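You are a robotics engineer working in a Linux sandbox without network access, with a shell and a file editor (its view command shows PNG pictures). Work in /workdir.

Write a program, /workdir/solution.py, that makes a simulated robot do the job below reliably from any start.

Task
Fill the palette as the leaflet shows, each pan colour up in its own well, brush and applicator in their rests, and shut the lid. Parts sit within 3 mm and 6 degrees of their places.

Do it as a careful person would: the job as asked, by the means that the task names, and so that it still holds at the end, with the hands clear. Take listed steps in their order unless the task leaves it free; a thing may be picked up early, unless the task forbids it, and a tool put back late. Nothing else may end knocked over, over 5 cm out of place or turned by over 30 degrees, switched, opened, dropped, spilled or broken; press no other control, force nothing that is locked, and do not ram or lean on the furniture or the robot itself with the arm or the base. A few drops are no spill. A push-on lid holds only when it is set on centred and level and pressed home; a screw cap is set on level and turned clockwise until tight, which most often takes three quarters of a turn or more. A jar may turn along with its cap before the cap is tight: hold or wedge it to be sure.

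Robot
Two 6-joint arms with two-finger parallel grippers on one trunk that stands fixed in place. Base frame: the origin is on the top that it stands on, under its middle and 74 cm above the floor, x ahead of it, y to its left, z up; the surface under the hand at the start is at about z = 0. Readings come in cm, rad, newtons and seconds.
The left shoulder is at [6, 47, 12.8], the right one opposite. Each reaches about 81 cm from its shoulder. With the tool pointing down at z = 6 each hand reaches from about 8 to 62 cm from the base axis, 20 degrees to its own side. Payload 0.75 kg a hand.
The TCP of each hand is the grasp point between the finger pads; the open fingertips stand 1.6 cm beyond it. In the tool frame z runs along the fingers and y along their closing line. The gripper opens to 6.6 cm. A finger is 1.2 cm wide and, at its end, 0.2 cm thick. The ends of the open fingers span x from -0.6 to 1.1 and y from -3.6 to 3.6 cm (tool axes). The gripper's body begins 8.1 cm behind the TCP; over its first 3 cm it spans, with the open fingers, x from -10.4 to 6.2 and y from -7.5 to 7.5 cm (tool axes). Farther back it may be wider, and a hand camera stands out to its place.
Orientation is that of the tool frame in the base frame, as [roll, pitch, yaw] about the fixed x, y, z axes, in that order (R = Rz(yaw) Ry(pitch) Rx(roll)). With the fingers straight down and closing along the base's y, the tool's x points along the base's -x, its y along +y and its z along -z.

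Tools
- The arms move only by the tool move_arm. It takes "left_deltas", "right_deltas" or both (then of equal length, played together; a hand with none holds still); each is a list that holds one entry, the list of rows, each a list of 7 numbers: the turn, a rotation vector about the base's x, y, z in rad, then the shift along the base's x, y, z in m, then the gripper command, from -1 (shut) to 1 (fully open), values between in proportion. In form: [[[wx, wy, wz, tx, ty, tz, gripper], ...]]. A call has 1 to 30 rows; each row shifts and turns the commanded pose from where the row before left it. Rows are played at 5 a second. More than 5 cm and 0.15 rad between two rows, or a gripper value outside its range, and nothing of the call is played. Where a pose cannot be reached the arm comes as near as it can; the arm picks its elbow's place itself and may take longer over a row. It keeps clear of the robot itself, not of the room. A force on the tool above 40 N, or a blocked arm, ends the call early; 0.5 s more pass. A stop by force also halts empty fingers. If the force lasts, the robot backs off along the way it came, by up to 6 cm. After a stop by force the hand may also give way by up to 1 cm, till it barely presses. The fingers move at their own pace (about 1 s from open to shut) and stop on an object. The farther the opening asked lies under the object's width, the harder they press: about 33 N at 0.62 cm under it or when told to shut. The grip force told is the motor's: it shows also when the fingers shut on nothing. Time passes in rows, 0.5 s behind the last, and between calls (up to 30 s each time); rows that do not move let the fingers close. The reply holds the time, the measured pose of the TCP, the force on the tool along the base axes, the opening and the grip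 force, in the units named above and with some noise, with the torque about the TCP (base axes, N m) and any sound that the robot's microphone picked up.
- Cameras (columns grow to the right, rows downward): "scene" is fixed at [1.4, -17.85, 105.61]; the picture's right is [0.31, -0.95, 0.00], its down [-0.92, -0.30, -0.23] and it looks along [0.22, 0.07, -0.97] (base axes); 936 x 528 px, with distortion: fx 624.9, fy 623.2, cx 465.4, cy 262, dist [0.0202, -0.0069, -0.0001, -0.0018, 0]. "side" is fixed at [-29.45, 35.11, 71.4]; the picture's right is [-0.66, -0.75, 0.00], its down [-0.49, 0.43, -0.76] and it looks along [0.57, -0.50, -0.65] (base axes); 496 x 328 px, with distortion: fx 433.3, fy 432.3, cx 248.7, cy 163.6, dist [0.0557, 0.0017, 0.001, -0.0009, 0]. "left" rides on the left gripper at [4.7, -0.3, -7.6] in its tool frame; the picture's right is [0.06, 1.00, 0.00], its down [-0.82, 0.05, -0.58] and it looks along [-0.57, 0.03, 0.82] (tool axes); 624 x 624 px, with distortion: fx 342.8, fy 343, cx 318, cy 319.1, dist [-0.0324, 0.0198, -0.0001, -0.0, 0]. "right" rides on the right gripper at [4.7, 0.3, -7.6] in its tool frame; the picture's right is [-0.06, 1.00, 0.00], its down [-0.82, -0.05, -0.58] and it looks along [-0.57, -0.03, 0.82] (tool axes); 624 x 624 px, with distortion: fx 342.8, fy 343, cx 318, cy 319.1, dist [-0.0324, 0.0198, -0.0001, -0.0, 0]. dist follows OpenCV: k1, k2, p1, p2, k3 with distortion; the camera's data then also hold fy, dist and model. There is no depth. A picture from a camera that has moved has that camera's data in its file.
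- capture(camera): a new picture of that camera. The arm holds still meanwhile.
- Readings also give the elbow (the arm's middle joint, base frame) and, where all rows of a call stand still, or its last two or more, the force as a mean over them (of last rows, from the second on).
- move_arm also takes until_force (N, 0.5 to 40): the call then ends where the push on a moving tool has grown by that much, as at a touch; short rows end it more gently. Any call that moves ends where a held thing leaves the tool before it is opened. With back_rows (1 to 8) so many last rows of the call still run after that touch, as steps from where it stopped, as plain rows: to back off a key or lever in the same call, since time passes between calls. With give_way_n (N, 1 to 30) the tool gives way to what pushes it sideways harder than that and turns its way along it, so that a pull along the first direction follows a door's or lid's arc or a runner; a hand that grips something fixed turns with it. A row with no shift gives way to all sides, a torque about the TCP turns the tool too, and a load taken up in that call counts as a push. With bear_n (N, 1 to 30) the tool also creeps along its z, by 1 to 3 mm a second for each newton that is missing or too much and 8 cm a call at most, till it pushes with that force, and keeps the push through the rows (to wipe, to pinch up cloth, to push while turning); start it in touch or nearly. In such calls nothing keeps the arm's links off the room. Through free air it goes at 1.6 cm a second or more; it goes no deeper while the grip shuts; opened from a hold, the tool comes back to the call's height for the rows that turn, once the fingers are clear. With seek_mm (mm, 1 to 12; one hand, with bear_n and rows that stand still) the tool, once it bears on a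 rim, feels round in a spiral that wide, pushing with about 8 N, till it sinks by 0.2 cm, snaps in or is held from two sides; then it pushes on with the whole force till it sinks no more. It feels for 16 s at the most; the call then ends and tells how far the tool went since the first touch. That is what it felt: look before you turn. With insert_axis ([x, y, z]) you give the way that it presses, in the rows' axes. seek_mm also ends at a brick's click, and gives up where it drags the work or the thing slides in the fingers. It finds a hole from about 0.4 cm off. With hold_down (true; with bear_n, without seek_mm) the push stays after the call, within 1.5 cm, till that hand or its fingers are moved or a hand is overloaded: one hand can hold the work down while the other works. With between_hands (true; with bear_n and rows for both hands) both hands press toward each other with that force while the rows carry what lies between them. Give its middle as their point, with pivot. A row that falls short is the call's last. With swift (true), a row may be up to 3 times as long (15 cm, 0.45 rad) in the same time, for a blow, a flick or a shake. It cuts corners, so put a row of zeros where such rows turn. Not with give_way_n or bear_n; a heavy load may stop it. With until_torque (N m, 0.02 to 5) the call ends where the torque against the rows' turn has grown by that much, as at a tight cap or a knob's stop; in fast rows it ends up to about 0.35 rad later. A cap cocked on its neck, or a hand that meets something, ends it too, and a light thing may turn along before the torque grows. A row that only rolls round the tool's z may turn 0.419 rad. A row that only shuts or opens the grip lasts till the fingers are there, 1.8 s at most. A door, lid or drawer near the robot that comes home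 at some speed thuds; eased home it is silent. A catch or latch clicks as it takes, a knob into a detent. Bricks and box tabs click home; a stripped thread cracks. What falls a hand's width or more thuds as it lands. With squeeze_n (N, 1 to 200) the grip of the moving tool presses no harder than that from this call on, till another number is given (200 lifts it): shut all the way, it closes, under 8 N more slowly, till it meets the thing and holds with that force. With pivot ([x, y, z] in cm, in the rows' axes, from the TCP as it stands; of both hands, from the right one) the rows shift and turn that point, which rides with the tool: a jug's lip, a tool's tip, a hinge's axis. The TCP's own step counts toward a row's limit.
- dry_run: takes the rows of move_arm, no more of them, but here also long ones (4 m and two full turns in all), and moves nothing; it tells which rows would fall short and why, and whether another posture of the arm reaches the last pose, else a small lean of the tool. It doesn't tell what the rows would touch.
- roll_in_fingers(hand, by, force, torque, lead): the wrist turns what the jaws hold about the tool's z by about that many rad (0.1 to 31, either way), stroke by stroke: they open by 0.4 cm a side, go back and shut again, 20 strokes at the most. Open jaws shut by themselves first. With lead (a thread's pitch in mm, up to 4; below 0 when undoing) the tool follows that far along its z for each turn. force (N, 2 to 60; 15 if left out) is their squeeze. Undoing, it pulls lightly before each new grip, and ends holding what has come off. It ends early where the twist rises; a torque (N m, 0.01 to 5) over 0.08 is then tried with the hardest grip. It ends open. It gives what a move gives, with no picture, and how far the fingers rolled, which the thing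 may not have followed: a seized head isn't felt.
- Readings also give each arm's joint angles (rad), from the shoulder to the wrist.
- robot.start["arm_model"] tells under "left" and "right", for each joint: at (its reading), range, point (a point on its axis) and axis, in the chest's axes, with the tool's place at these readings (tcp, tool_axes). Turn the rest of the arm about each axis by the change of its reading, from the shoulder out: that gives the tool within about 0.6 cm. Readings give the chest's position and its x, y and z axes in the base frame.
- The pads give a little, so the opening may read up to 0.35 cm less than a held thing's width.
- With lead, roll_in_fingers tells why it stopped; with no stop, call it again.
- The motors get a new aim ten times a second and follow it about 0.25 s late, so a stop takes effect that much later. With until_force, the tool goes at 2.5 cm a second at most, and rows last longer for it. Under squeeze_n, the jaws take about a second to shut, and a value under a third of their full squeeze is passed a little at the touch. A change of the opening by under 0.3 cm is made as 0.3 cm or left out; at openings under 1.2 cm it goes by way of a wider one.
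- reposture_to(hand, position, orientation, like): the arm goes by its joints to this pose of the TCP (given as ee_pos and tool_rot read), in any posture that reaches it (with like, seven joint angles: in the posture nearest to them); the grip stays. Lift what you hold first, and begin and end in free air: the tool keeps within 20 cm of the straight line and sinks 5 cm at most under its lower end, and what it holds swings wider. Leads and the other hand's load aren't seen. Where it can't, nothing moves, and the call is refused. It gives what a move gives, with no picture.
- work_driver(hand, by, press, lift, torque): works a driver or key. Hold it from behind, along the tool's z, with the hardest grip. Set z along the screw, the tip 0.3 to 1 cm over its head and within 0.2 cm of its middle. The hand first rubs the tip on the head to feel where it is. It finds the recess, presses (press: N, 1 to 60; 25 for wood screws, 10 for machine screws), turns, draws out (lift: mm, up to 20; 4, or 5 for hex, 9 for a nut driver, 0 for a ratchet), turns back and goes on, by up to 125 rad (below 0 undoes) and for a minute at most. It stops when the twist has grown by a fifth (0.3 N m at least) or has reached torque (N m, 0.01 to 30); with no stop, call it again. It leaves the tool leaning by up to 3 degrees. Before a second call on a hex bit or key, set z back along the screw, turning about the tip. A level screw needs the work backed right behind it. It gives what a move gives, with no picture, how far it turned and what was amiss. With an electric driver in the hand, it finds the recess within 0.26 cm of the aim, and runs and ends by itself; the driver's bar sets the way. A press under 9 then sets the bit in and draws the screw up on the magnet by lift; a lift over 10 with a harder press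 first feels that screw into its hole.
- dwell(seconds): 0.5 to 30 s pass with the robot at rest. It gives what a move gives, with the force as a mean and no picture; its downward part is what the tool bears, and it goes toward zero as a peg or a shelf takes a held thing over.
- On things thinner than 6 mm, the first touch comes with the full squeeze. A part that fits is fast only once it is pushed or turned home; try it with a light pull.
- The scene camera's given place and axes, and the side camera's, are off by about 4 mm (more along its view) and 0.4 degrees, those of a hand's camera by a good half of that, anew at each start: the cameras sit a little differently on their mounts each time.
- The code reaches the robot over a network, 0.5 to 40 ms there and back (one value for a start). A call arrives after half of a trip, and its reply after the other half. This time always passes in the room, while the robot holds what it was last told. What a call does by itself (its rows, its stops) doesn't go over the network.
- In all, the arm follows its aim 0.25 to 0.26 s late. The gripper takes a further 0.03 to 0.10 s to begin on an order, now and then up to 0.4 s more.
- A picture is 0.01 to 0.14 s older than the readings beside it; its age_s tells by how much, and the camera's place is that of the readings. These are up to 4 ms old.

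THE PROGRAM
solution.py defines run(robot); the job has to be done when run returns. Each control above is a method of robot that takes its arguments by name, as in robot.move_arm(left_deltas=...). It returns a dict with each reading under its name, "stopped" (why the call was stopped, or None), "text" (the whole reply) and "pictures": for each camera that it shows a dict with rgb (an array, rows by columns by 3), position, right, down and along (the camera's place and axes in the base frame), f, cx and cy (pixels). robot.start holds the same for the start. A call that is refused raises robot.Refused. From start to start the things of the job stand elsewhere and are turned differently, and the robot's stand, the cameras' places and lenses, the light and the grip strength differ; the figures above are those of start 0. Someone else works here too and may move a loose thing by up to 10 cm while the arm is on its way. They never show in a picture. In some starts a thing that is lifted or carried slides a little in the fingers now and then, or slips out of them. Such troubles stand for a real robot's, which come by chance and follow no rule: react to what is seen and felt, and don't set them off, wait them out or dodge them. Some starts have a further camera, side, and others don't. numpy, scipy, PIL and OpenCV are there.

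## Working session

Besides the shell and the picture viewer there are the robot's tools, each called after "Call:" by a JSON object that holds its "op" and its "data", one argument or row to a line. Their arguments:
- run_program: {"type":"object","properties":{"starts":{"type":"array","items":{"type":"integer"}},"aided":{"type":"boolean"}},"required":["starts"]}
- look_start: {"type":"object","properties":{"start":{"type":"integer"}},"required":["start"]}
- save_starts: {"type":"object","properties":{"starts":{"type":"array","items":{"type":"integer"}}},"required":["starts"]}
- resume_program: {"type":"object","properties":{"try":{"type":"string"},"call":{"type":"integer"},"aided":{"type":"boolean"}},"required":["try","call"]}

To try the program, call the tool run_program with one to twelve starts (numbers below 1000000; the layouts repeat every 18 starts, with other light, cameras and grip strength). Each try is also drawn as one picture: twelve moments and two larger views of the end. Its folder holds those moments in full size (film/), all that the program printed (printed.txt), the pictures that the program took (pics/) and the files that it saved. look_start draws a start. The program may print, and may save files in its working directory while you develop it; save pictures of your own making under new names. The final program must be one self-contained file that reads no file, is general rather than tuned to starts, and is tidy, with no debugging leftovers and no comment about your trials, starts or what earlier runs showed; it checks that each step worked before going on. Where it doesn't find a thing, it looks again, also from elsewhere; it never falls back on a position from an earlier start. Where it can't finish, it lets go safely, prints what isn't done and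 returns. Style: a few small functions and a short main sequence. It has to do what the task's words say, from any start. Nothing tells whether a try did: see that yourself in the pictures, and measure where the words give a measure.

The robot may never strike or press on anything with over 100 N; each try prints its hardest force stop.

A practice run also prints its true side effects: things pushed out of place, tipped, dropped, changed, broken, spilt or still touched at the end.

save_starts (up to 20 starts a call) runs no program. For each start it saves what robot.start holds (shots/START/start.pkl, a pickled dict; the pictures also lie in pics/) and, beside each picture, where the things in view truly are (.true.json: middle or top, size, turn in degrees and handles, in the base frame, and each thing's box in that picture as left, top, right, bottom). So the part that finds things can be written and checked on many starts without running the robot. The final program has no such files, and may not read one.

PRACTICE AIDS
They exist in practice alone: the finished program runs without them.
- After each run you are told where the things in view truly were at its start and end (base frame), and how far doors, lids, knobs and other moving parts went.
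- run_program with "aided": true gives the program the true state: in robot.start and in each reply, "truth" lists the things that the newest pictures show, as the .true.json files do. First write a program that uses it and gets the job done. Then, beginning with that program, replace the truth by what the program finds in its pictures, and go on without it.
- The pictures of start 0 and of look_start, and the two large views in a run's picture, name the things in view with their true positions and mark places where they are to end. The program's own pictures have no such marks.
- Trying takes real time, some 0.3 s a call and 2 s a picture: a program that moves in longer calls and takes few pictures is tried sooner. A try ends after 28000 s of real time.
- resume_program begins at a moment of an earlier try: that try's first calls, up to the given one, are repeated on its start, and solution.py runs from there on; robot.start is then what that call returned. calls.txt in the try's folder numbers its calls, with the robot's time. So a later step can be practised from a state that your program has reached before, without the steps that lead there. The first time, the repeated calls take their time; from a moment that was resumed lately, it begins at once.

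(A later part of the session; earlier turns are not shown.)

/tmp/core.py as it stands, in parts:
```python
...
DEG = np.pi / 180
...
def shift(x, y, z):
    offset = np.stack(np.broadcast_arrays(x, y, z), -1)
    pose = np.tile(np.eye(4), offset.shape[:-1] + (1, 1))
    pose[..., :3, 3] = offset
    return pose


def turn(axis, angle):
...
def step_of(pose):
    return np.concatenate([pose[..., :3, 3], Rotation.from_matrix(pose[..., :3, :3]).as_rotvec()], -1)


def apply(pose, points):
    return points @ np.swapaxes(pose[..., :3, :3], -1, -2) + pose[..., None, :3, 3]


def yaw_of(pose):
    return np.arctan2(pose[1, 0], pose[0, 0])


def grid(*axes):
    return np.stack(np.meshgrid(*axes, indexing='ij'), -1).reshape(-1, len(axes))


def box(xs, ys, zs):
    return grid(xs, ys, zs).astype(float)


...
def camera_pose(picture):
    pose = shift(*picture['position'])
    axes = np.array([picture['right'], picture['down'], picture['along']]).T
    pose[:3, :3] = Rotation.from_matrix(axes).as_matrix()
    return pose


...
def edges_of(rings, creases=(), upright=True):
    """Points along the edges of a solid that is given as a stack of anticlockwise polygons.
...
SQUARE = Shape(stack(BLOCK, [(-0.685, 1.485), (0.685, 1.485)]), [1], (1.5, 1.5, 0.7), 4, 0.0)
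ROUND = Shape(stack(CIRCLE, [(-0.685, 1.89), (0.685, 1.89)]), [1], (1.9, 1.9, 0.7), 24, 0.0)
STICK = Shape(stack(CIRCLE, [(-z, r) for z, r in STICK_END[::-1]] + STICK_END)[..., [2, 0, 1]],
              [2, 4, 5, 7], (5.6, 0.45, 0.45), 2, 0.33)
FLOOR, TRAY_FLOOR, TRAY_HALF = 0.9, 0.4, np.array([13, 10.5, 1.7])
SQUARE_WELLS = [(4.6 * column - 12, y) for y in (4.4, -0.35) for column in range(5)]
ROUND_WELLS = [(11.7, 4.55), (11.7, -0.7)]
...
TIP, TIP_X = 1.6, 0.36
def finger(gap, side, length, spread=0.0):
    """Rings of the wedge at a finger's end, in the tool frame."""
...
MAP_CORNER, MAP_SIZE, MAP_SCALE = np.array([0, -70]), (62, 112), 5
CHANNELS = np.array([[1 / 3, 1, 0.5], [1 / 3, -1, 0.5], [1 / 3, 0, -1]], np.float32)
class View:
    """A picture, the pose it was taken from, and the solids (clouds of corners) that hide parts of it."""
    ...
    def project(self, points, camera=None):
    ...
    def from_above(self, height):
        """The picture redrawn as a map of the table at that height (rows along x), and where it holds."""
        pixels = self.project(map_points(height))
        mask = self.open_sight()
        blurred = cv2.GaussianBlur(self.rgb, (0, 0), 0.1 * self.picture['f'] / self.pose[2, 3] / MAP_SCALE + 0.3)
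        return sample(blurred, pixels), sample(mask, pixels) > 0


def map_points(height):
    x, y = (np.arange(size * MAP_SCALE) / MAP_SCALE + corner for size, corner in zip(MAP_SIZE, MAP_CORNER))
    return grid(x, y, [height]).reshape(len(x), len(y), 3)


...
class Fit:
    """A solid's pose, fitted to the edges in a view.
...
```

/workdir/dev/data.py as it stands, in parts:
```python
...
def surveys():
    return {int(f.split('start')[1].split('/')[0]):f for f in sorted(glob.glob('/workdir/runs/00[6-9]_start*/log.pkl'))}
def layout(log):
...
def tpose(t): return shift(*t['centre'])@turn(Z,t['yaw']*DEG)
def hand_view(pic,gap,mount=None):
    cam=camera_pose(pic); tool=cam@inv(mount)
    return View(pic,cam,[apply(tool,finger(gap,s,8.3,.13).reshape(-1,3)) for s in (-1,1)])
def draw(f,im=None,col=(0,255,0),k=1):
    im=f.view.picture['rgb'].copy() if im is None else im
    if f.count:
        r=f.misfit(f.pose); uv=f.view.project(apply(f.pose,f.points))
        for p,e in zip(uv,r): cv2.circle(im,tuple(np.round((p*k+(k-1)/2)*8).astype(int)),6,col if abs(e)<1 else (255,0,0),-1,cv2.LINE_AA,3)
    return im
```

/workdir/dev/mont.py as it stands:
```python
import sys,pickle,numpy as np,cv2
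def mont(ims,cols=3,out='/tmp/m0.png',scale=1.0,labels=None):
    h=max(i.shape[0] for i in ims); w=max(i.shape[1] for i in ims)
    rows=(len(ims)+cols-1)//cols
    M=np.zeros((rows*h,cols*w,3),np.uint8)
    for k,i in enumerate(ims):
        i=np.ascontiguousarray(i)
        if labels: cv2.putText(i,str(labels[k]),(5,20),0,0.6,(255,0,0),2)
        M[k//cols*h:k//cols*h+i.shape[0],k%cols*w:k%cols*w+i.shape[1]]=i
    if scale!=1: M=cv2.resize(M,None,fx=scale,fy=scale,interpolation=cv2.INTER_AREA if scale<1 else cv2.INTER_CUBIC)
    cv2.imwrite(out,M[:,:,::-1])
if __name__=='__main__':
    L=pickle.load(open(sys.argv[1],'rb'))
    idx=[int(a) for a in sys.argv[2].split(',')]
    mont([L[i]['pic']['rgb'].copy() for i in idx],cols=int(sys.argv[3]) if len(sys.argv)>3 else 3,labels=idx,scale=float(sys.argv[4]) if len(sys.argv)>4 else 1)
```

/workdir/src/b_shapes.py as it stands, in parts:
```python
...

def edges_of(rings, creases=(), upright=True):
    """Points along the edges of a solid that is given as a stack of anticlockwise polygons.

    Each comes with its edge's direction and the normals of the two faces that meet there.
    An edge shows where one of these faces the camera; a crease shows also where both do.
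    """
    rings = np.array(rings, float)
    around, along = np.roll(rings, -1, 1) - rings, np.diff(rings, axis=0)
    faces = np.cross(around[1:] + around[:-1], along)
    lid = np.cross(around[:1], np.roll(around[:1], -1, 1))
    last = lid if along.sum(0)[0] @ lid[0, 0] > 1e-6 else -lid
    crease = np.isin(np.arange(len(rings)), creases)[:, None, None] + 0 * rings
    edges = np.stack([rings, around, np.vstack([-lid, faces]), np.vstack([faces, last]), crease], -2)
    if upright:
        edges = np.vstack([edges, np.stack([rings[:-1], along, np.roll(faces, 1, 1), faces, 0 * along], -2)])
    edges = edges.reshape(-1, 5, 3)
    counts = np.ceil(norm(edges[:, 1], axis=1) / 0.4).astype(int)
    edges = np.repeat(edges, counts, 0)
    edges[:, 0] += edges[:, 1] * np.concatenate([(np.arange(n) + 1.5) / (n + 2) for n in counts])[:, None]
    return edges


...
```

View /tmp/m0.png

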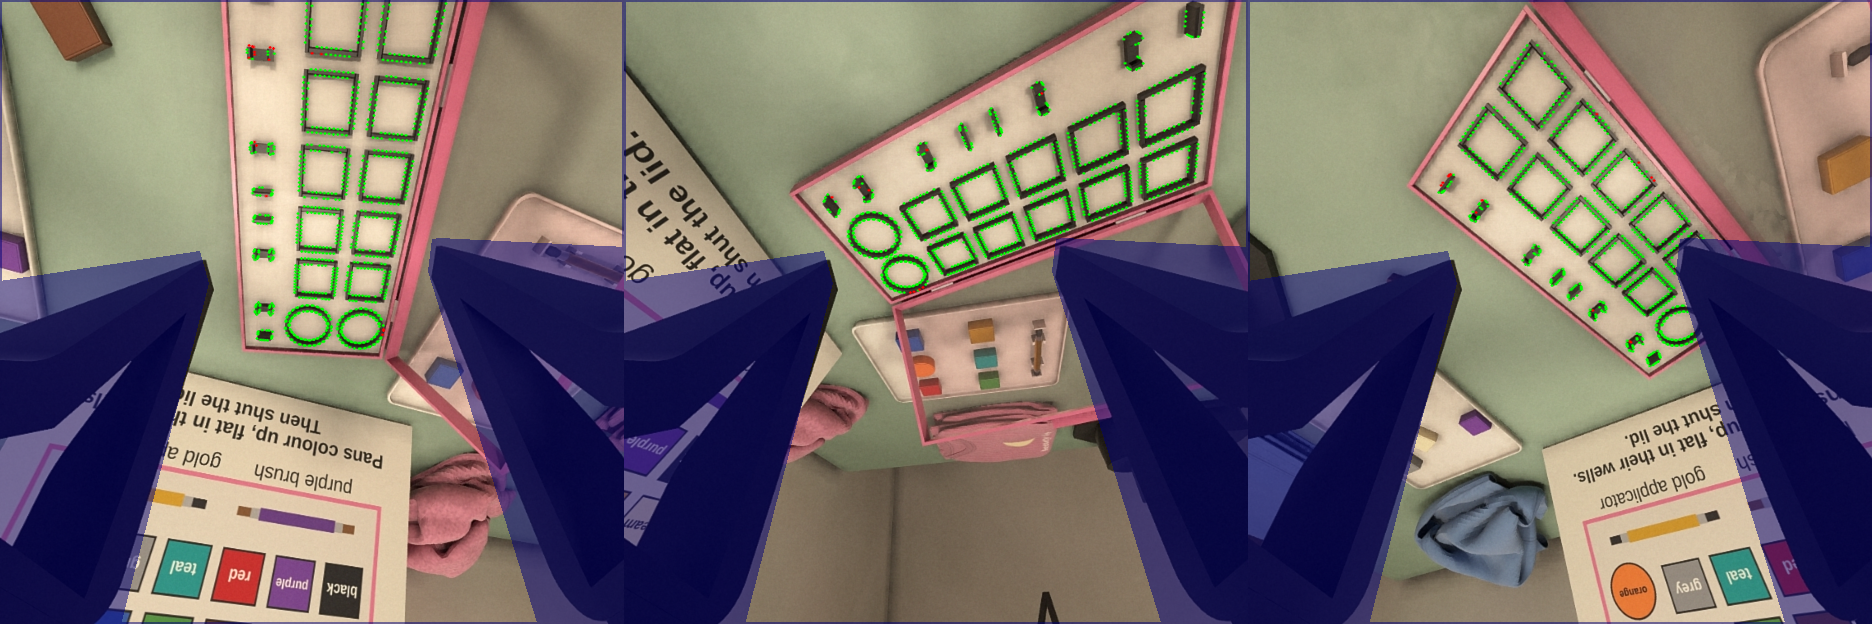

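```bash
cd /workdir/src && cat > e_find.py <<'E'
# ---------------------------------------------------------------- finding things

def tones(rgb, white):
    """Log brightness, red against green, and yellow against blue."""
    return np.log(rgb / white + 0.08).astype(np.float32) @ CHANNELS


def white_of(view):
    """The colour that the white trays and palette have for this camera."""
    picture, valid = view.from_above(1)
    pixels = picture[valid]
    low, high = np.percentile(pixels.min(1), [90, 97])
    return pixels[(pixels.min(1) >= low) & (pixels.min(1) <= high)].mean(0)


def likeness(tone, wanted):
    """From 0 to 1, how well a tone fits the wanted one, which may lie in shadow."""
    change = tone - np.float32(wanted)
    spread = 0.055 + 0.22 * np.hypot(*wanted[1:])
    light = change[..., 0] / np.where(change[..., 0] < 0, 0.6, 0.25)
    return np.exp(-0.5 * (light ** 2 + (change[..., 1] ** 2 + change[..., 2] ** 2) / spread ** 2))


def beyond(points, half):
    """Signed distance of points from a centred box."""
    excess = np.abs(points) - half
    return norm(np.maximum(excess, 0), axis=-1) + np.minimum(excess.max(-1), 0)


def best_match(scores, distance, size, band, yaws, allowed):
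    """Where on a map of scores a figure, given by its signed distance, stands out most from the band round it."""
    span = np.arange(-int(size * MAP_SCALE), int(size * MAP_SCALE) + 1) / MAP_SCALE
    best = (-1, None)
    for yaw in yaws:
        away = distance(grid(span, span) @ turn(Z, yaw)[:2, :2]).reshape(len(span), -1)
        inside, around = away < 0, (away > band[0]) & (away < band[1])
        response = cv2.filter2D(scores, -1, inside / inside.sum() - around / around.sum(), borderType=cv2.BORDER_CONSTANT)
        _, top, _, (column, row) = cv2.minMaxLoc(response, allowed.astype(np.uint8))
        if top > best[0] and row >= 0:
            best = top, shift(*(MAP_CORNER + np.array([row, column]) / MAP_SCALE), 0) @ turn(Z, yaw)
    return best


def spot_palette(view):
    """The palette's rough pose, from the pattern of its dark wells."""
    def from_walls(points):
        squares = np.abs(points[:, None] - SQUARE_WELLS).max(-1).min(1) - 1.7
        rounds = norm(points[:, None] - ROUND_WELLS, axis=-1).min(1) - 2.13
        nearest = np.minimum(squares, rounds)
        return np.where(nearest < -0.25, 9, nearest - 0.25)
    picture, valid = view.from_above(FLOOR + 0.3)
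    light = np.log(picture.mean(-1) + 15)
    dark = np.clip(cv2.morphologyEx(light, cv2.MORPH_BLACKHAT, np.ones((7, 7))), 0, 0.4) * valid
    return best_match(dark, from_walls, 16, (0.1, 0.4), np.arange(0, 360, 2.5) * DEG, valid)


def spot_trays(view, white, allowed):
    """The poses of the two white trays."""
    picture, valid = view.from_above(TRAY_HALF[2])
    tone = tones(picture, white)
    pale = np.clip((tone[..., 1] + 0.16) / 0.1, 0, 1) * np.clip((tone[..., 0] + 0.6) / 0.3, 0, 1) * (tone[..., 1] < 0.16)
    pale, trays = np.where(valid & allowed, pale, 0.5).astype(np.float32), []
    for _ in range(2):
        score, pose = best_match(pale, lambda p: np.where(beyond(p, TRAY_HALF[:2]) < -2.5, 9, beyond(p, TRAY_HALF[:2])),
                                 19, (0, 1.5), np.arange(0, 180, 2) * DEG, allowed)
        allowed = allowed & (beyond(apply(inv(pose), map_points(0))[..., :2], TRAY_HALF[:2]) > 8)
        trays.append((score, pose))
    return trays


TONES = dict(cream=(0.08, 0.02, 0.15), gold=(-0.35, 0.2, 0.86), brown=(-0.75, 0.31, 0.35), green=(-0.64, -0.5, 0.27),
             blue=(-0.56, -0.36, -0.76), black=(-1.1, -0.01, -0.04), purple=(-0.44, 0.37, -0.48),
             red=(-0.76, 1.05, 0.45), teal=(-0.53, -0.88, -0.48), grey=(-0.3, -0.03, -0.06),
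             pink=(-0.13, 0.42, 0.01), orange=(-0.38, 0.54, 0.79), brush=(-0.6, 0.33, -0.48), applicator=(-0.5, 0.24, 0.9))
SHAPES = dict.fromkeys(TONES, SQUARE) | dict(pink=ROUND, orange=ROUND, brush=STICK, applicator=STICK)


def spot_part(name, tone, valid, allowed):
    """How well, and where, a map of tones shows a patch of the part's colour and outline."""
    scores = (likeness(tone, TONES[name]) * valid).astype(np.float32)
    if SHAPES[name] is STICK:
        return best_match(scores, lambda p: beyond(p, (3.5, 0.35)), 5.5, (0.4, 1.2), np.arange(0, 180, 6) * DEG, allowed)
    radius = SHAPES[name].half[0]
    return best_match(scores, lambda p: norm(p, axis=1) - radius + 0.1, 4, (1.0, 1.7), [0], allowed)


E
cd ../dev; cat > t2.py <<'E'
from data import *
import time
for s,f in surveys().items():
    log,_,M=pickle.load(open(f,'rb')); lay=layout(log); P=tpose(lay['palette'])@shift(0,0,-1.2)
    r=log[0]; v=View(r['pic'],camera_pose(r['pic'])); t=time.time()
    sc,T=spot_palette(v); w=white_of(v); t1=time.time()-t
    e=lambda A,B,m=360:(np.r_[(A-B)[:2,3],((yaw_of(A)-yaw_of(B))/DEG+m/2)%m-m/2]).round(1)
    pts=map_points(0); ok=(pts[...,0]<48.5)
    tr=spot_trays(v,w,ok&(beyond(apply(inv(T),pts)[...,:2],(15.2,7.4))>0))
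    o=f"{s} pal {sc:.2f} {e(T,P)} {t1:.1f}s"
    for sc,A in tr:
        k='left pan tray' if A[1,3]>-15 else 'right pan tray'
        o+=f" tray {sc:.2f} {e(A,tpose(lay[k])@turn(Z,np.pi/2),180) if k in lay else A[:2,3]}"
    im,valid=v.from_above(1.2); tone=tones(im,w); o+=' |'
    for k in TONES:
        sc,A=spot_part(k,tone,valid,ok); d=norm((A-tpose(lay[k]))[:2,3])
        s2,B=spot_part(k,tone,valid,ok&(norm(pts[...,:2]-lay[k]['centre'][:2],axis=-1)>(6 if SHAPES[k] is STICK else 3.5)))
        if sc<.55 or d>1.5 or s2>.4: o+=f" {k} {sc:.2f}/{s2:.2f}"+(f" BAD{d:.0f}" if d>1.5 else '')
    print(o,f'{time.time()-t:.1f}s')
E
python t2.py; cat > t3.py <<'E'
from data import *
for s,f in surveys().items():
    log,_,M=pickle.load(open(f,'rb')); o=f'{s}'
    for h in ('left','right'):
        E=[];S=[]
        for r in log:
            if r['cam']==h:
                v=View(r['pic'],M[h]); ed=np.vstack([edges_of(finger(6.6,k,3.1)) for k in (-1,1)]); ed=ed[ed[:,0,2]>TIP-3]
                F=Fit(v,ed,np.eye(4),np.array([.2,.2,.2,.004,.004,.004]),20,True)
                E.append(step_of(F.pose)*[10,10,10,57,57,57]); S.append(F.support)
        E=np.array(E); o+=f' | {np.median(E,0).round(1)} sd {E.std(0)[:3].round(2)} sup {min(S):.2f} {F.count}'
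    print(o)
E
python t3.py
```

```text
18 pal 0.28 [-0.7  0.4 -0.5] 3.0s tray 0.84 [-0.7  0.5  1. ] tray 0.77 [32.  16.2] | black 0.82/0.56 grey 0.61/0.46 pink 0.96/0.56 6.4s
19 pal 0.30 [-0.2 -0.2 -0. ] 2.9s tray 0.69 [-0.3 -0.2  0. ] tray 0.53 [ 33.2 -46.8] | black 0.91/0.51 pink 0.97/0.44 6.3s
20 pal 0.23 [-0.6  0.2 -1.5] 2.8s tray 0.80 [-0.9  0.2  0. ] tray 0.79 [-0.6 -0.1  0. ] | black 0.95/0.55 pink 0.92/0.68 6.1s
21 pal 0.26 [ 0.2 -0.1 -1.5] 2.9s tray 0.69 [-0.1 -0.1  0. ] tray 0.48 [ 0.1 -0.3  0. ] | gold 0.45/0.45 BAD11 blue 0.20/0.11 black 0.70/0.54 pink 0.93/0.45 6.1s
22 pal 0.24 [-0.5 -0.4 -0.5] 2.9s tray 0.37 [-22.7  19.8 -90. ] tray 0.31 [  1.5   1.  -90. ] | cream 0.40/0.32 gold 0.97/0.58 black 0.38/0.35 grey 0.47/0.20 pink 0.87/0.52 6.3s
24 pal 0.30 [ 0.  -0.1 -0.5] 2.9s tray 0.78 [-0.2 -0.2 -1. ] tray 0.68 [-0.1 -0.3  0. ] | gold 0.38/0.38 BAD11 blue 0.42/0.13 black 0.81/0.51 grey 0.68/0.47 pink 0.95/0.46 6.2s
25 pal 0.26 [ 0.   0.2 -1. ] 3.1s tray 0.82 [-0.1  0.3  0. ] tray 0.79 [-0.3 -0.1  0. ] | black 0.96/0.54 grey 0.68/0.56 pink 0.97/0.47 6.6s
26 pal 0.28 [-0.2 -0.3  0.5] 2.9s tray 0.74 [-0.1  0.1  0. ] tray 0.68 [-0.4 -0.4 -1. ] | gold 0.96/0.43 black 0.91/0.50 grey 0.70/0.44 pink 0.96/0.53 6.3s
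27 pal 0.25 [ 0.2  0.4 -1. ] 3.0s tray 0.82 [ 0.3 -0.   0. ] tray 0.81 [0.4 0.7 1. ] | black 0.86/0.59 grey 0.65/0.53 pink 0.94/0.48 brush 0.31/0.28 applicator 0.32/0.26 6.5s
29 pal 0.31 [ 0.7 -0.6 -0.5] 2.9s tray 0.79 [ 0.5 -1.   0. ] tray 0.75 [ 0.5 -0.5  0. ] | black 0.93/0.50 grey 0.73/0.48 pink 0.93/0.59 brush 0.41/0.28 applicator 0.50/0.31 6.4s
30 pal 0.23 [-0.1 -0.2 -1.5] 3.0s tray 0.78 [-0.5 -0.3  0. ] tray 0.71 [-0.3 -0.1  0. ] | black 0.94/0.49 pink 0.96/0.47 applicator 0.50/0.28 6.5s
31 pal 0.23 [ 0.4  1.  -1. ] 3.0s tray 0.60 [0.2 1.2 0. ] tray 0.50 [0.3 1.1 0. ] | gold 0.96/0.45 black 0.60/0.57 pink 0.93/0.52 applicator 0.57/0.29 BAD2 6.2s
32 pal 0.28 [ 0.1 -0.7 -1. ] 2.9s tray 0.73 [-0.2 -0.6 -1. ] tray 0.72 [ 0.3 -1.2  0. ] | black 0.84/0.54 grey 0.72/0.43 pink 0.94/0.45 brush 0.49/0.26 applicator 0.52/0.29 6.4s
33 pal 0.26 [-0.4 -0.5 -1.5] 3.1s tray 0.75 [-0.8  0.   1. ] tray 0.61 [-0.5 -0.6 -1. ] | black 0.88/0.47 grey 0.49/0.33 pink 0.90/0.65 brush 0.48/0.29 applicator 0.27/0.27 BAD9 6.7s
35 pal 0.29 [-1.2 -0.7  0. ] 3.1s tray 0.76 [-1.1 -0.5  0. ] tray 0.64 [-1.2 -0.6  1. ] | cream 0.72/0.16 BAD2 black 0.95/0.56 purple 0.97/0.17 BAD2 grey 0.63/0.44 pink 0.96/0.60 brush 0.64/0.29 BAD2 applicator 0.26/0.26 BAD9 6.7s
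18 | [-1.3 -1.   1.1  0.  -0.  -0. ] sd [0.05 0.07 0.18] sup 0.52 27 | [ 2.8 -2.9 -1.8  0.   0.   0.1] sd [0.36 0.3  1.18] sup 0.64 35
19 | [-2.  -1.1  0.5 -0.  -0.   0. ] sd [0.01 0.01 0.02] sup 0.81 38 | [ 2.2  1.7 -1.2  0.  -0.  -0.1] sd [0.01 0.01 0.03] sup 0.81 39
20 | [-1.8  0.5  2.6 -0.1 -0.   0.1] sd [0.41 0.39 1.26] sup 0.64 35 | [-2.3 -0.7 -0.4  0.1 -0.  -0.3] sd [0.2  0.14 0.57] sup 0.64 28
21 | [ 1.6  0.4 -0.7 -0.1  0.1  0. ] sd [0.01 0.   0.02] sup 0.88 41 | [-2.3  1.3 -0.4  0.1  0.  -0.2] sd [0.   0.01 0.01] sup 0.90 39
22 | [-1.3 -0.7  2.4  0.1  0.  -0.3] sd [0.05 0.75 0.17] sup 0.45 26 | [ 0.1  0.1  0.3  0.1 -0.  -0.1] sd [0.01 0.01 0.02] sup 0.69 34
24 | [-1.1 -0.2  3.1 -0.   0.   0.1] sd [0.01 0.   0.05] sup 0.86 40 | [-3.3 -1.8  2.4  0.  -0.   0. ] sd [0.33 0.19 0.93] sup 0.62 26
25 | [-1.4 -0.5  3.5  0.  -0.  -0.1] sd [0.01 0.   0.03] sup 0.93 41 | [-0.6 -1.   1.   0.1  0.  -0. ] sd [0.02 0.03 0.08] sup 0.79 39
26 | [ 3.2 -0.5  0.1 -0.   0.   0. ] sd [0.07 0.65 0.24] sup 0.64 31 | [ 0.9  1.8  0.9  0.   0.1 -0.1] sd [0.01 0.01 0.05] sup 0.83 39
27 | [ 2.  -1.5 -1.3  0.   0.  -0. ] sd [0.02 0.01 0.07] sup 0.83 35 | [-0.5 -1.   1.4  0.1 -0.  -0.2] sd [0.02 0.01 0.04] sup 0.79 34
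29 | [ 0.9  1.8  0.3 -0.1 -0.   0.1] sd [0.02 0.01 0.11] sup 0.74 34 | [-0.4 -1.3  1.   0.1 -0.  -0.1] sd [0.01 0.01 0.03] sup 0.88 38
30 | [ 0.3 -0.5  0.7 -0.   0.   0. ] sd [0.01 0.01 0.03] sup 0.79 37 | [-0.6  0.6  2.  -0.  -0.   0.1] sd [0.01 0.   0.04] sup 0.83 39
31 | [-0.2 -0.6  0.5 -0.   0.   0. ] sd [0.01 0.01 0.02] sup 0.76 40 | [ 4.   0.3 -0.  -0.   0.1  0.1] sd [0.01 0.01 0.05] sup 0.83 36
32 | [-0.2  0.   1.9  0.  -0.  -0.1] sd [0.01 0.02 0.04] sup 0.81 35 | [-2.3  2.3  0.   0.1 -0.  -0.2] sd [0.01 0.01 0.03] sup 0.76 35
33 | [-0.9 -1.9  0.6 -0.  -0.   0.1] sd [0.03 0.02 0.08] sup 0.86 36 | [ 1.   0.8  0.1  0.  -0.1  0. ] sd [0.01 0.01 0.03] sup 0.81 38
35 | [-0.3  1.   1.4 -0.   0.   0. ] sd [0.03 0.02 0.11] sup 0.79 34 | [ 1.1  0.5  0.3  0.1  0.  -0. ] sd [0.   0.01 0.03] sup 0.86 37
```

```bash
cd /workdir/src; python - <<'E'
s=open('b_shapes.py').read()
s=s.replace("def edges_of(rings, creases=(), upright=True):","def edges_of(rings, creases=(), upright=True, spacing=0.35):").replace("axis=1) / 0.4)","axis=1) / spacing)")
open('b_shapes.py','w').write(s)
E
cd ../dev; cat > t3.py <<'E'
from data import *
from mont import mont
ims=[];A=[]
for s,f in surveys().items():
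    log,_,M=pickle.load(open(f,'rb')); o=f'{s}'
    for h in ('left','right'):
        E=[];S=[]
        for r in log:
            if r['cam']==h:
                v=View(r['pic'],M[h]); ed=np.vstack([edges_of(finger(6.6,k,3.1),spacing=.1) for k in (-1,1)]); ed=ed[ed[:,0,2]>TIP-3]
                F=Fit(v,ed,shift(-.42*np.arange(-.45,.5,.15),0,np.arange(-.45,.5,.15)),np.array([.2,.2,.2,.004,.004,.004]),20,True)
                E.append(step_of(F.pose)*[10,10,10,57,57,57]); S.append(F.support)
        if (s,h) in ((18,'right'),(22,'left'),(21,'right')):
            im=draw(F,cv2.resize((255*(r['pic']['rgb']/255)**.6).astype(np.uint8),None,fx=4,fy=4,interpolation=cv2.INTER_CUBIC),k=4)
            ims.append(np.hstack([im[860:1460,380:950],im[860:1460,1620:2190]]))
        E=np.array(E); o+=f' | {np.median(E,0).round(1)} sd {E.std(0)[:3].round(2)} sup {min(S):.2f} {F.count}'; A.append(np.median(E,0))
    print(o)
print(np.mean(A,0),np.std(A,0))
mont(ims,1,scale=.8)
E
python t3.py
```

```text
18 | [-2.1 -0.4  3.4 -0.1 -0.1  0.1] sd [0.01 0.01 0.04] sup 0.85 135 | [ 2.9 -2.9 -2.   0.2 -0.   0.3] sd [0.01 0.02 0.06] sup 0.79 131
19 | [-2.  -1.1  0.5 -0.  -0.  -0. ] sd [0.   0.01 0.04] sup 0.79 139 | [ 2.2  1.7 -1.2  0.  -0.  -0.1] sd [0.   0.01 0.02] sup 0.87 143
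20 | [-1.9  0.5  2.8 -0.2 -0.2  0.2] sd [0.   0.01 0.01] sup 0.84 132 | [-4.1  0.6  5.1 -0.  -0.1  0.2] sd [0.01 0.01 0.03] sup 0.89 147
21 | [ 1.6  0.4 -0.7 -0.2  0.3 -0. ] sd [0.01 0.01 0.02] sup 0.90 142 | [-2.3  1.3 -0.3  0.2  0.  -0.2] sd [0.   0.01 0.01] sup 0.87 142
22 | [-2.3  0.1  5.9 -0.1 -0.  -0.1] sd [0.02 0.01 0.06] sup 0.86 140 | [ 0.1  0.1  0.3  0.2 -0.  -0.1] sd [0.01 0.01 0.04] sup 0.78 129
24 | [-1.1 -0.2  3.2 -0.   0.1  0.1] sd [0.   0.   0.02] sup 0.88 140 | [-3.3 -1.7  2.4  0.1 -0.1  0.1] sd [0.01 0.02 0.04] sup 0.83 131
25 | [-1.4 -0.5  3.6 -0.  -0.  -0.2] sd [0.   0.   0.01] sup 0.89 141 | [-0.6 -1.   1.1  0.2  0.   0. ] sd [0.01 0.01 0.02] sup 0.80 144
26 | [ 3.9 -1.2 -2.2  0.1  0.1 -0.1] sd [0.01 0.   0.01] sup 0.88 139 | [ 0.9  1.7  1.  -0.   0.2 -0.1] sd [0.   0.01 0.02] sup 0.85 146
27 | [ 2.1 -1.5 -1.3  0.1  0.1 -0. ] sd [0.01 0.01 0.02] sup 0.84 133 | [-0.6 -1.   1.5  0.3 -0.  -0.2] sd [0.01 0.01 0.08] sup 0.78 130
29 | [ 0.9  1.8  0.3 -0.2 -0.1  0. ] sd [0.01 0.   0.05] sup 0.84 140 | [-0.4 -1.3  1.   0.3 -0.1 -0.1] sd [0.   0.01 0.01] sup 0.83 131
30 | [ 0.3 -0.5  0.7 -0.   0.  -0. ] sd [0.   0.   0.02] sup 0.87 146 | [-0.6  0.6  2.   0.  -0.1  0.2] sd [0.01 0.01 0.03] sup 0.78 139
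31 | [-0.2 -0.6  0.6 -0.1  0.1 -0. ] sd [0.01 0.   0.01] sup 0.83 141 | [ 4.   0.4 -0.1  0.   0.2  0.1] sd [0.01 0.01 0.05] sup 0.82 136
32 | [-0.3  0.   2.  -0.  -0.1 -0.2] sd [0.   0.01 0.03] sup 0.86 141 | [-2.3  2.2 -0.   0.1 -0.1 -0.2] sd [0.01 0.02 0.05] sup 0.81 136
33 | [-0.9 -1.9  0.5 -0.1 -0.2  0.1] sd [0.01 0.01 0.03] sup 0.85 135 | [ 1.   0.9  0.1  0.1 -0.2  0.1] sd [0.01 0.01 0.02] sup 0.84 142
35 | [-0.4  1.   1.5 -0.2 -0.  -0.1] sd [0.   0.   0.01] sup 0.90 142 | [ 1.1  0.6  0.3  0.2  0.  -0. ] sd [0.01 0.01 0.03] sup 0.82 145
[-0.2  -0.05  1.06  0.02 -0.01 -0.01] [1.96 1.2  1.87 0.14 0.1  0.12]
```

View /tmp/m0.png

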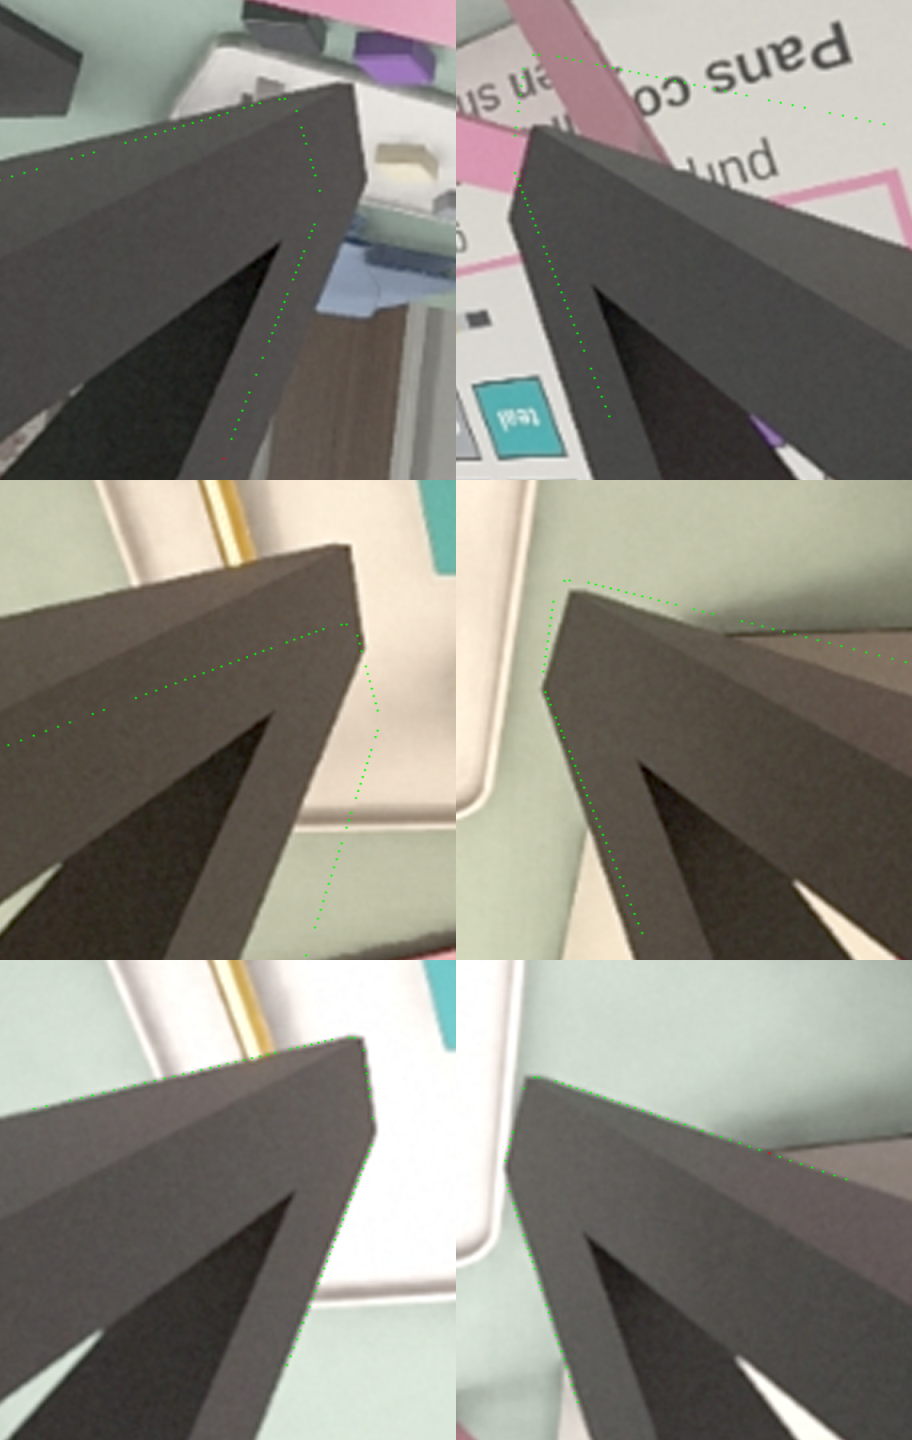

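```bash
cd /workdir/src && cat > f_leaf.py <<'E'
def frame_corners(view, white):
    """Pixels of the pink frame on the leaflet, from its top left corner clockwise; None if it is not in view."""
    tone = tones(cv2.GaussianBlur(view.rgb, (0, 0), 1), white)
    pink = ((tone[..., 1] > 0.17) & (tone[..., 2] < 0.3) & (tone[..., 0] > -1.1)).astype(np.uint8)
    contours, links = cv2.findContours(pink, cv2.RETR_CCOMP, cv2.CHAIN_APPROX_SIMPLE)
    holes = [contour for k, contour in enumerate(contours) if links[0, k, 3] >= 0]
    for contour in sorted(holes, key=cv2.contourArea, reverse=True)[:3]:
        hull = cv2.convexHull(contour)
        corners = cv2.approxPolyDP(hull, 0.02 * cv2.arcLength(hull, True), True)[:, 0].astype(float)
        if len(corners) == 4 and cv2.contourArea(contour) > 5000:
            lens = view.picture
            rays = np.c_[(corners - (lens['cx'], lens['cy'])) / lens['f'], np.ones(4)] @ view.pose[:3, :3].T
            rise = rays[:, 2] / norm(rays, axis=1)
            return np.roll(corners, -np.argmax(rise + np.roll(rise, -1)), 0)


E
cd ../dev; cat > t4.py <<'E'
from data import *
from mont import mont
ims=[]
for s,f in surveys().items():
    log,_,M=pickle.load(open(f,'rb'))
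    vs=[hand_view(r['pic'],6.6,M['right']) for r in log if r['cam']=='right']
    w=white_of(vs[1]); c=frame_corners(vs[0],w)
    o=f'{s} {w.round()} {None if c is None else c.ravel()}'
    sc=[]
    for r in log[:2]:
        v=View(r['pic'],camera_pose(r['pic'])); d=frame_corners(v,white_of(v))
    print(o)
    if c is not None and s in (21,22,27,33):
        H=cv2.getPerspectiveTransform(c.astype(np.float32),np.float32([[100,100],[708,100],[708,396],[100,396]]))
        ims.append(cv2.warpPerspective(vs[0].picture['rgb'],H,(808,600)))
mont(ims,2)
E
python t4.py
```

```text
18 [199. 192. 181.] [491. 219. 186. 222. 150.  44. 536.  31.]
19 [234. 210. 186.] [507. 220. 198. 227. 162.  54. 553.  25.]
20 [188. 176. 163.] [521. 206. 234. 247. 193.  99. 546.  23.]
21 [228. 206. 176.] [509. 233. 203. 244. 171.  70. 551.  51.]
22 [222. 209. 199.] None
24 [187. 174. 161.] None
25 [221. 211. 193.] [501. 218. 211. 239. 176.  75. 535.  44.]
26 [216. 206. 191.] None
27 [193. 193. 183.] None
29 [200. 190. 171.] [541. 221. 228. 247. 193.  78. 582.  26.]
30 [248. 237. 215.] [467. 219. 181. 227. 151.  80. 503.  50.]
31 [227. 219. 206.] [471. 210. 190. 236. 148.  77. 496.  39.]
32 [207. 192. 177.] [506. 218. 199. 242. 156.  78. 539.  23.]
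33 [224. 208. 190.] None
35 [190. 179. 167.] [469. 222. 170. 236. 128.  66. 499.  44.]
```

View /tmp/m0.png

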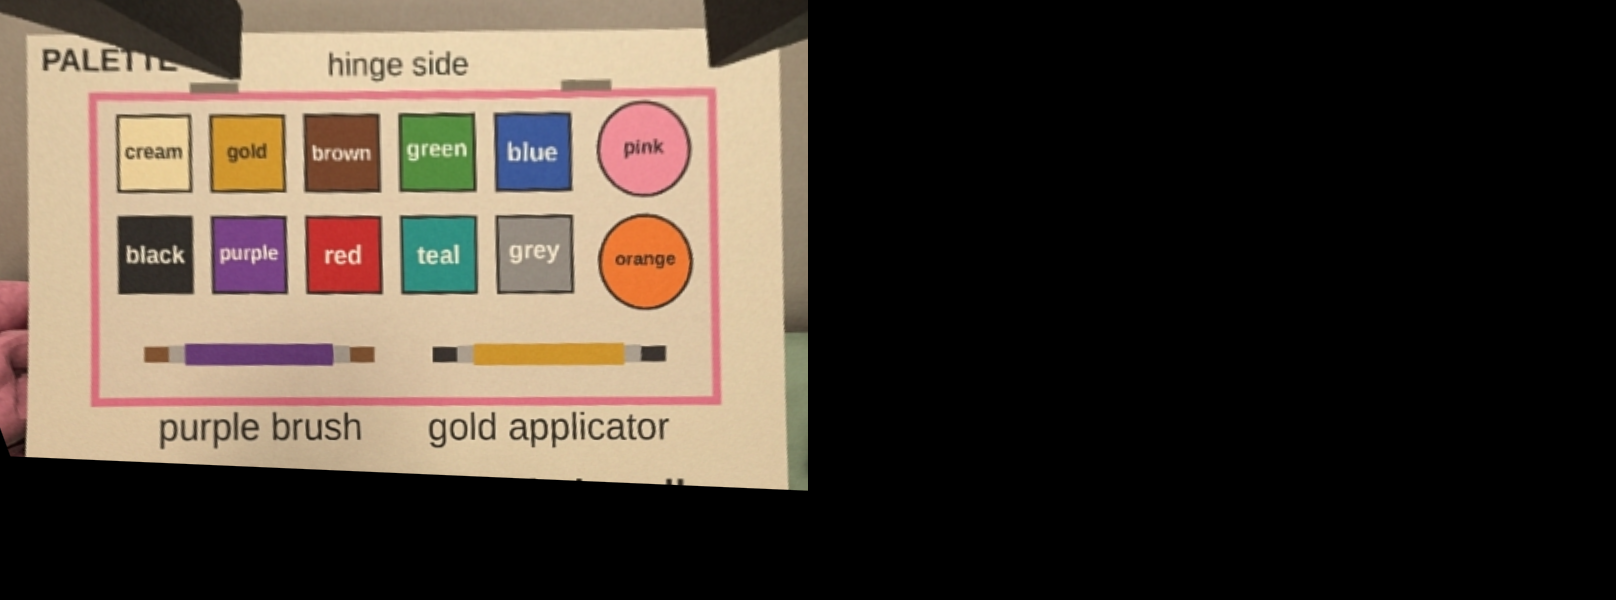

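```bash
cd /workdir/src && cat > f_leaf.py <<'E'
def pink_frames(view, white):
    """Pixels of the corners of each pink four-sided outline in view, from the top left clockwise."""
    tone, lens = tones(cv2.GaussianBlur(view.rgb, (0, 0), 0.8), white), view.picture
    pink = ((tone[..., 1] > 0.16) & (tone[..., 2] < 0.3) & (tone[..., 0] > -1.1)).astype(np.uint8)
    for contour in cv2.findContours(pink, cv2.RETR_LIST, cv2.CHAIN_APPROX_SIMPLE)[0]:
        hull = cv2.convexHull(contour)
        corners = cv2.approxPolyDP(hull, 0.02 * cv2.arcLength(hull, True), True)[:, 0].astype(np.float32)
        if len(corners) == 4 and cv2.contourArea(hull) > 4000:
            rays = np.c_[(corners - (lens['cx'], lens['cy'])) / lens['f'], np.ones(4)] @ view.pose[:3, :3].T
            rise = rays[:, 2] / norm(rays, axis=1)
            yield np.roll(corners, -np.argmax(rise + np.roll(rise, -1)), 0)


E
cd ../dev; cat > t4.py <<'E'
from data import *
from mont import mont
ims=[]
for s,f in surveys().items():
    log,_,M=pickle.load(open(f,'rb'))
    vs=[View(r['pic'],camera_pose(r['pic'])) for r in log[:2]]
    cs=[sorted(pink_frames(v,white_of(v)),key=cv2.contourArea) for v in vs]
    for v,c,nm in zip(vs,cs,('scene','side')):
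      for cc in c:
        fun=lambda x:(v.project(apply(shift(*x[:3])@turn(Z,x[3]-np.pi/2)@turn(X,x[4]),np.array([[-15.2,7.4,0],[15.2,7.4,0],[15.2,-7.4,0],[-15.2,-7.4,0]])))-cc).ravel()
        r=least_squares(fun,[56,-15,15,0,1.1])
        if r.cost<6:
            print(s,nm,r.x*[1,1,1,57.3,57.3],r.cost.round(1),v.pose[:3,3])
            if len(ims)<4 and nm=='side':
                x=r.x;T=shift(*x[:3])@turn(Z,x[3]-np.pi/2)@turn(X,x[4])
                P=grid(np.arange(15,-25,-.1),np.arange(-25,25,.1),[0]).reshape(400,500,3)[...,[1,0,2]]
                ims.append(cv2.remap(v.picture['rgb'],v.project(apply(T,P)).astype(np.float32),None,cv2.INTER_CUBIC))
mont(ims,4)
E
python t4.py
```

```text
19 scene [ 52.8  -12.73  25.85   2.4   61.91] 5.4 [ -1.8   -1.51 114.  ]
19 scene [ 51.02 -12.36  28.69   1.29  60.7 ] 0.2 [ -1.8   -1.51 114.  ]
21 scene [ 51.84 -12.37  28.06  -0.7   62.36] 1.9 [ -8.04 -15.12 139.67]
21 scene [ 49.91 -12.46  31.71  -1.29  61.04] 0.8 [ -8.04 -15.12 139.67]
30 scene [ 54.39 -11.52  25.6   -3.47  63.72] 3.3 [ 6.31  9.39 99.55]
32 side [ 52.62 -18.56  23.25   3.4   63.46] 2.3 [ -4.52 -57.62  89.97]
32 side [ 50.96 -19.65  25.05   3.22  61.79] 0.5 [ -4.52 -57.62  89.97]
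```

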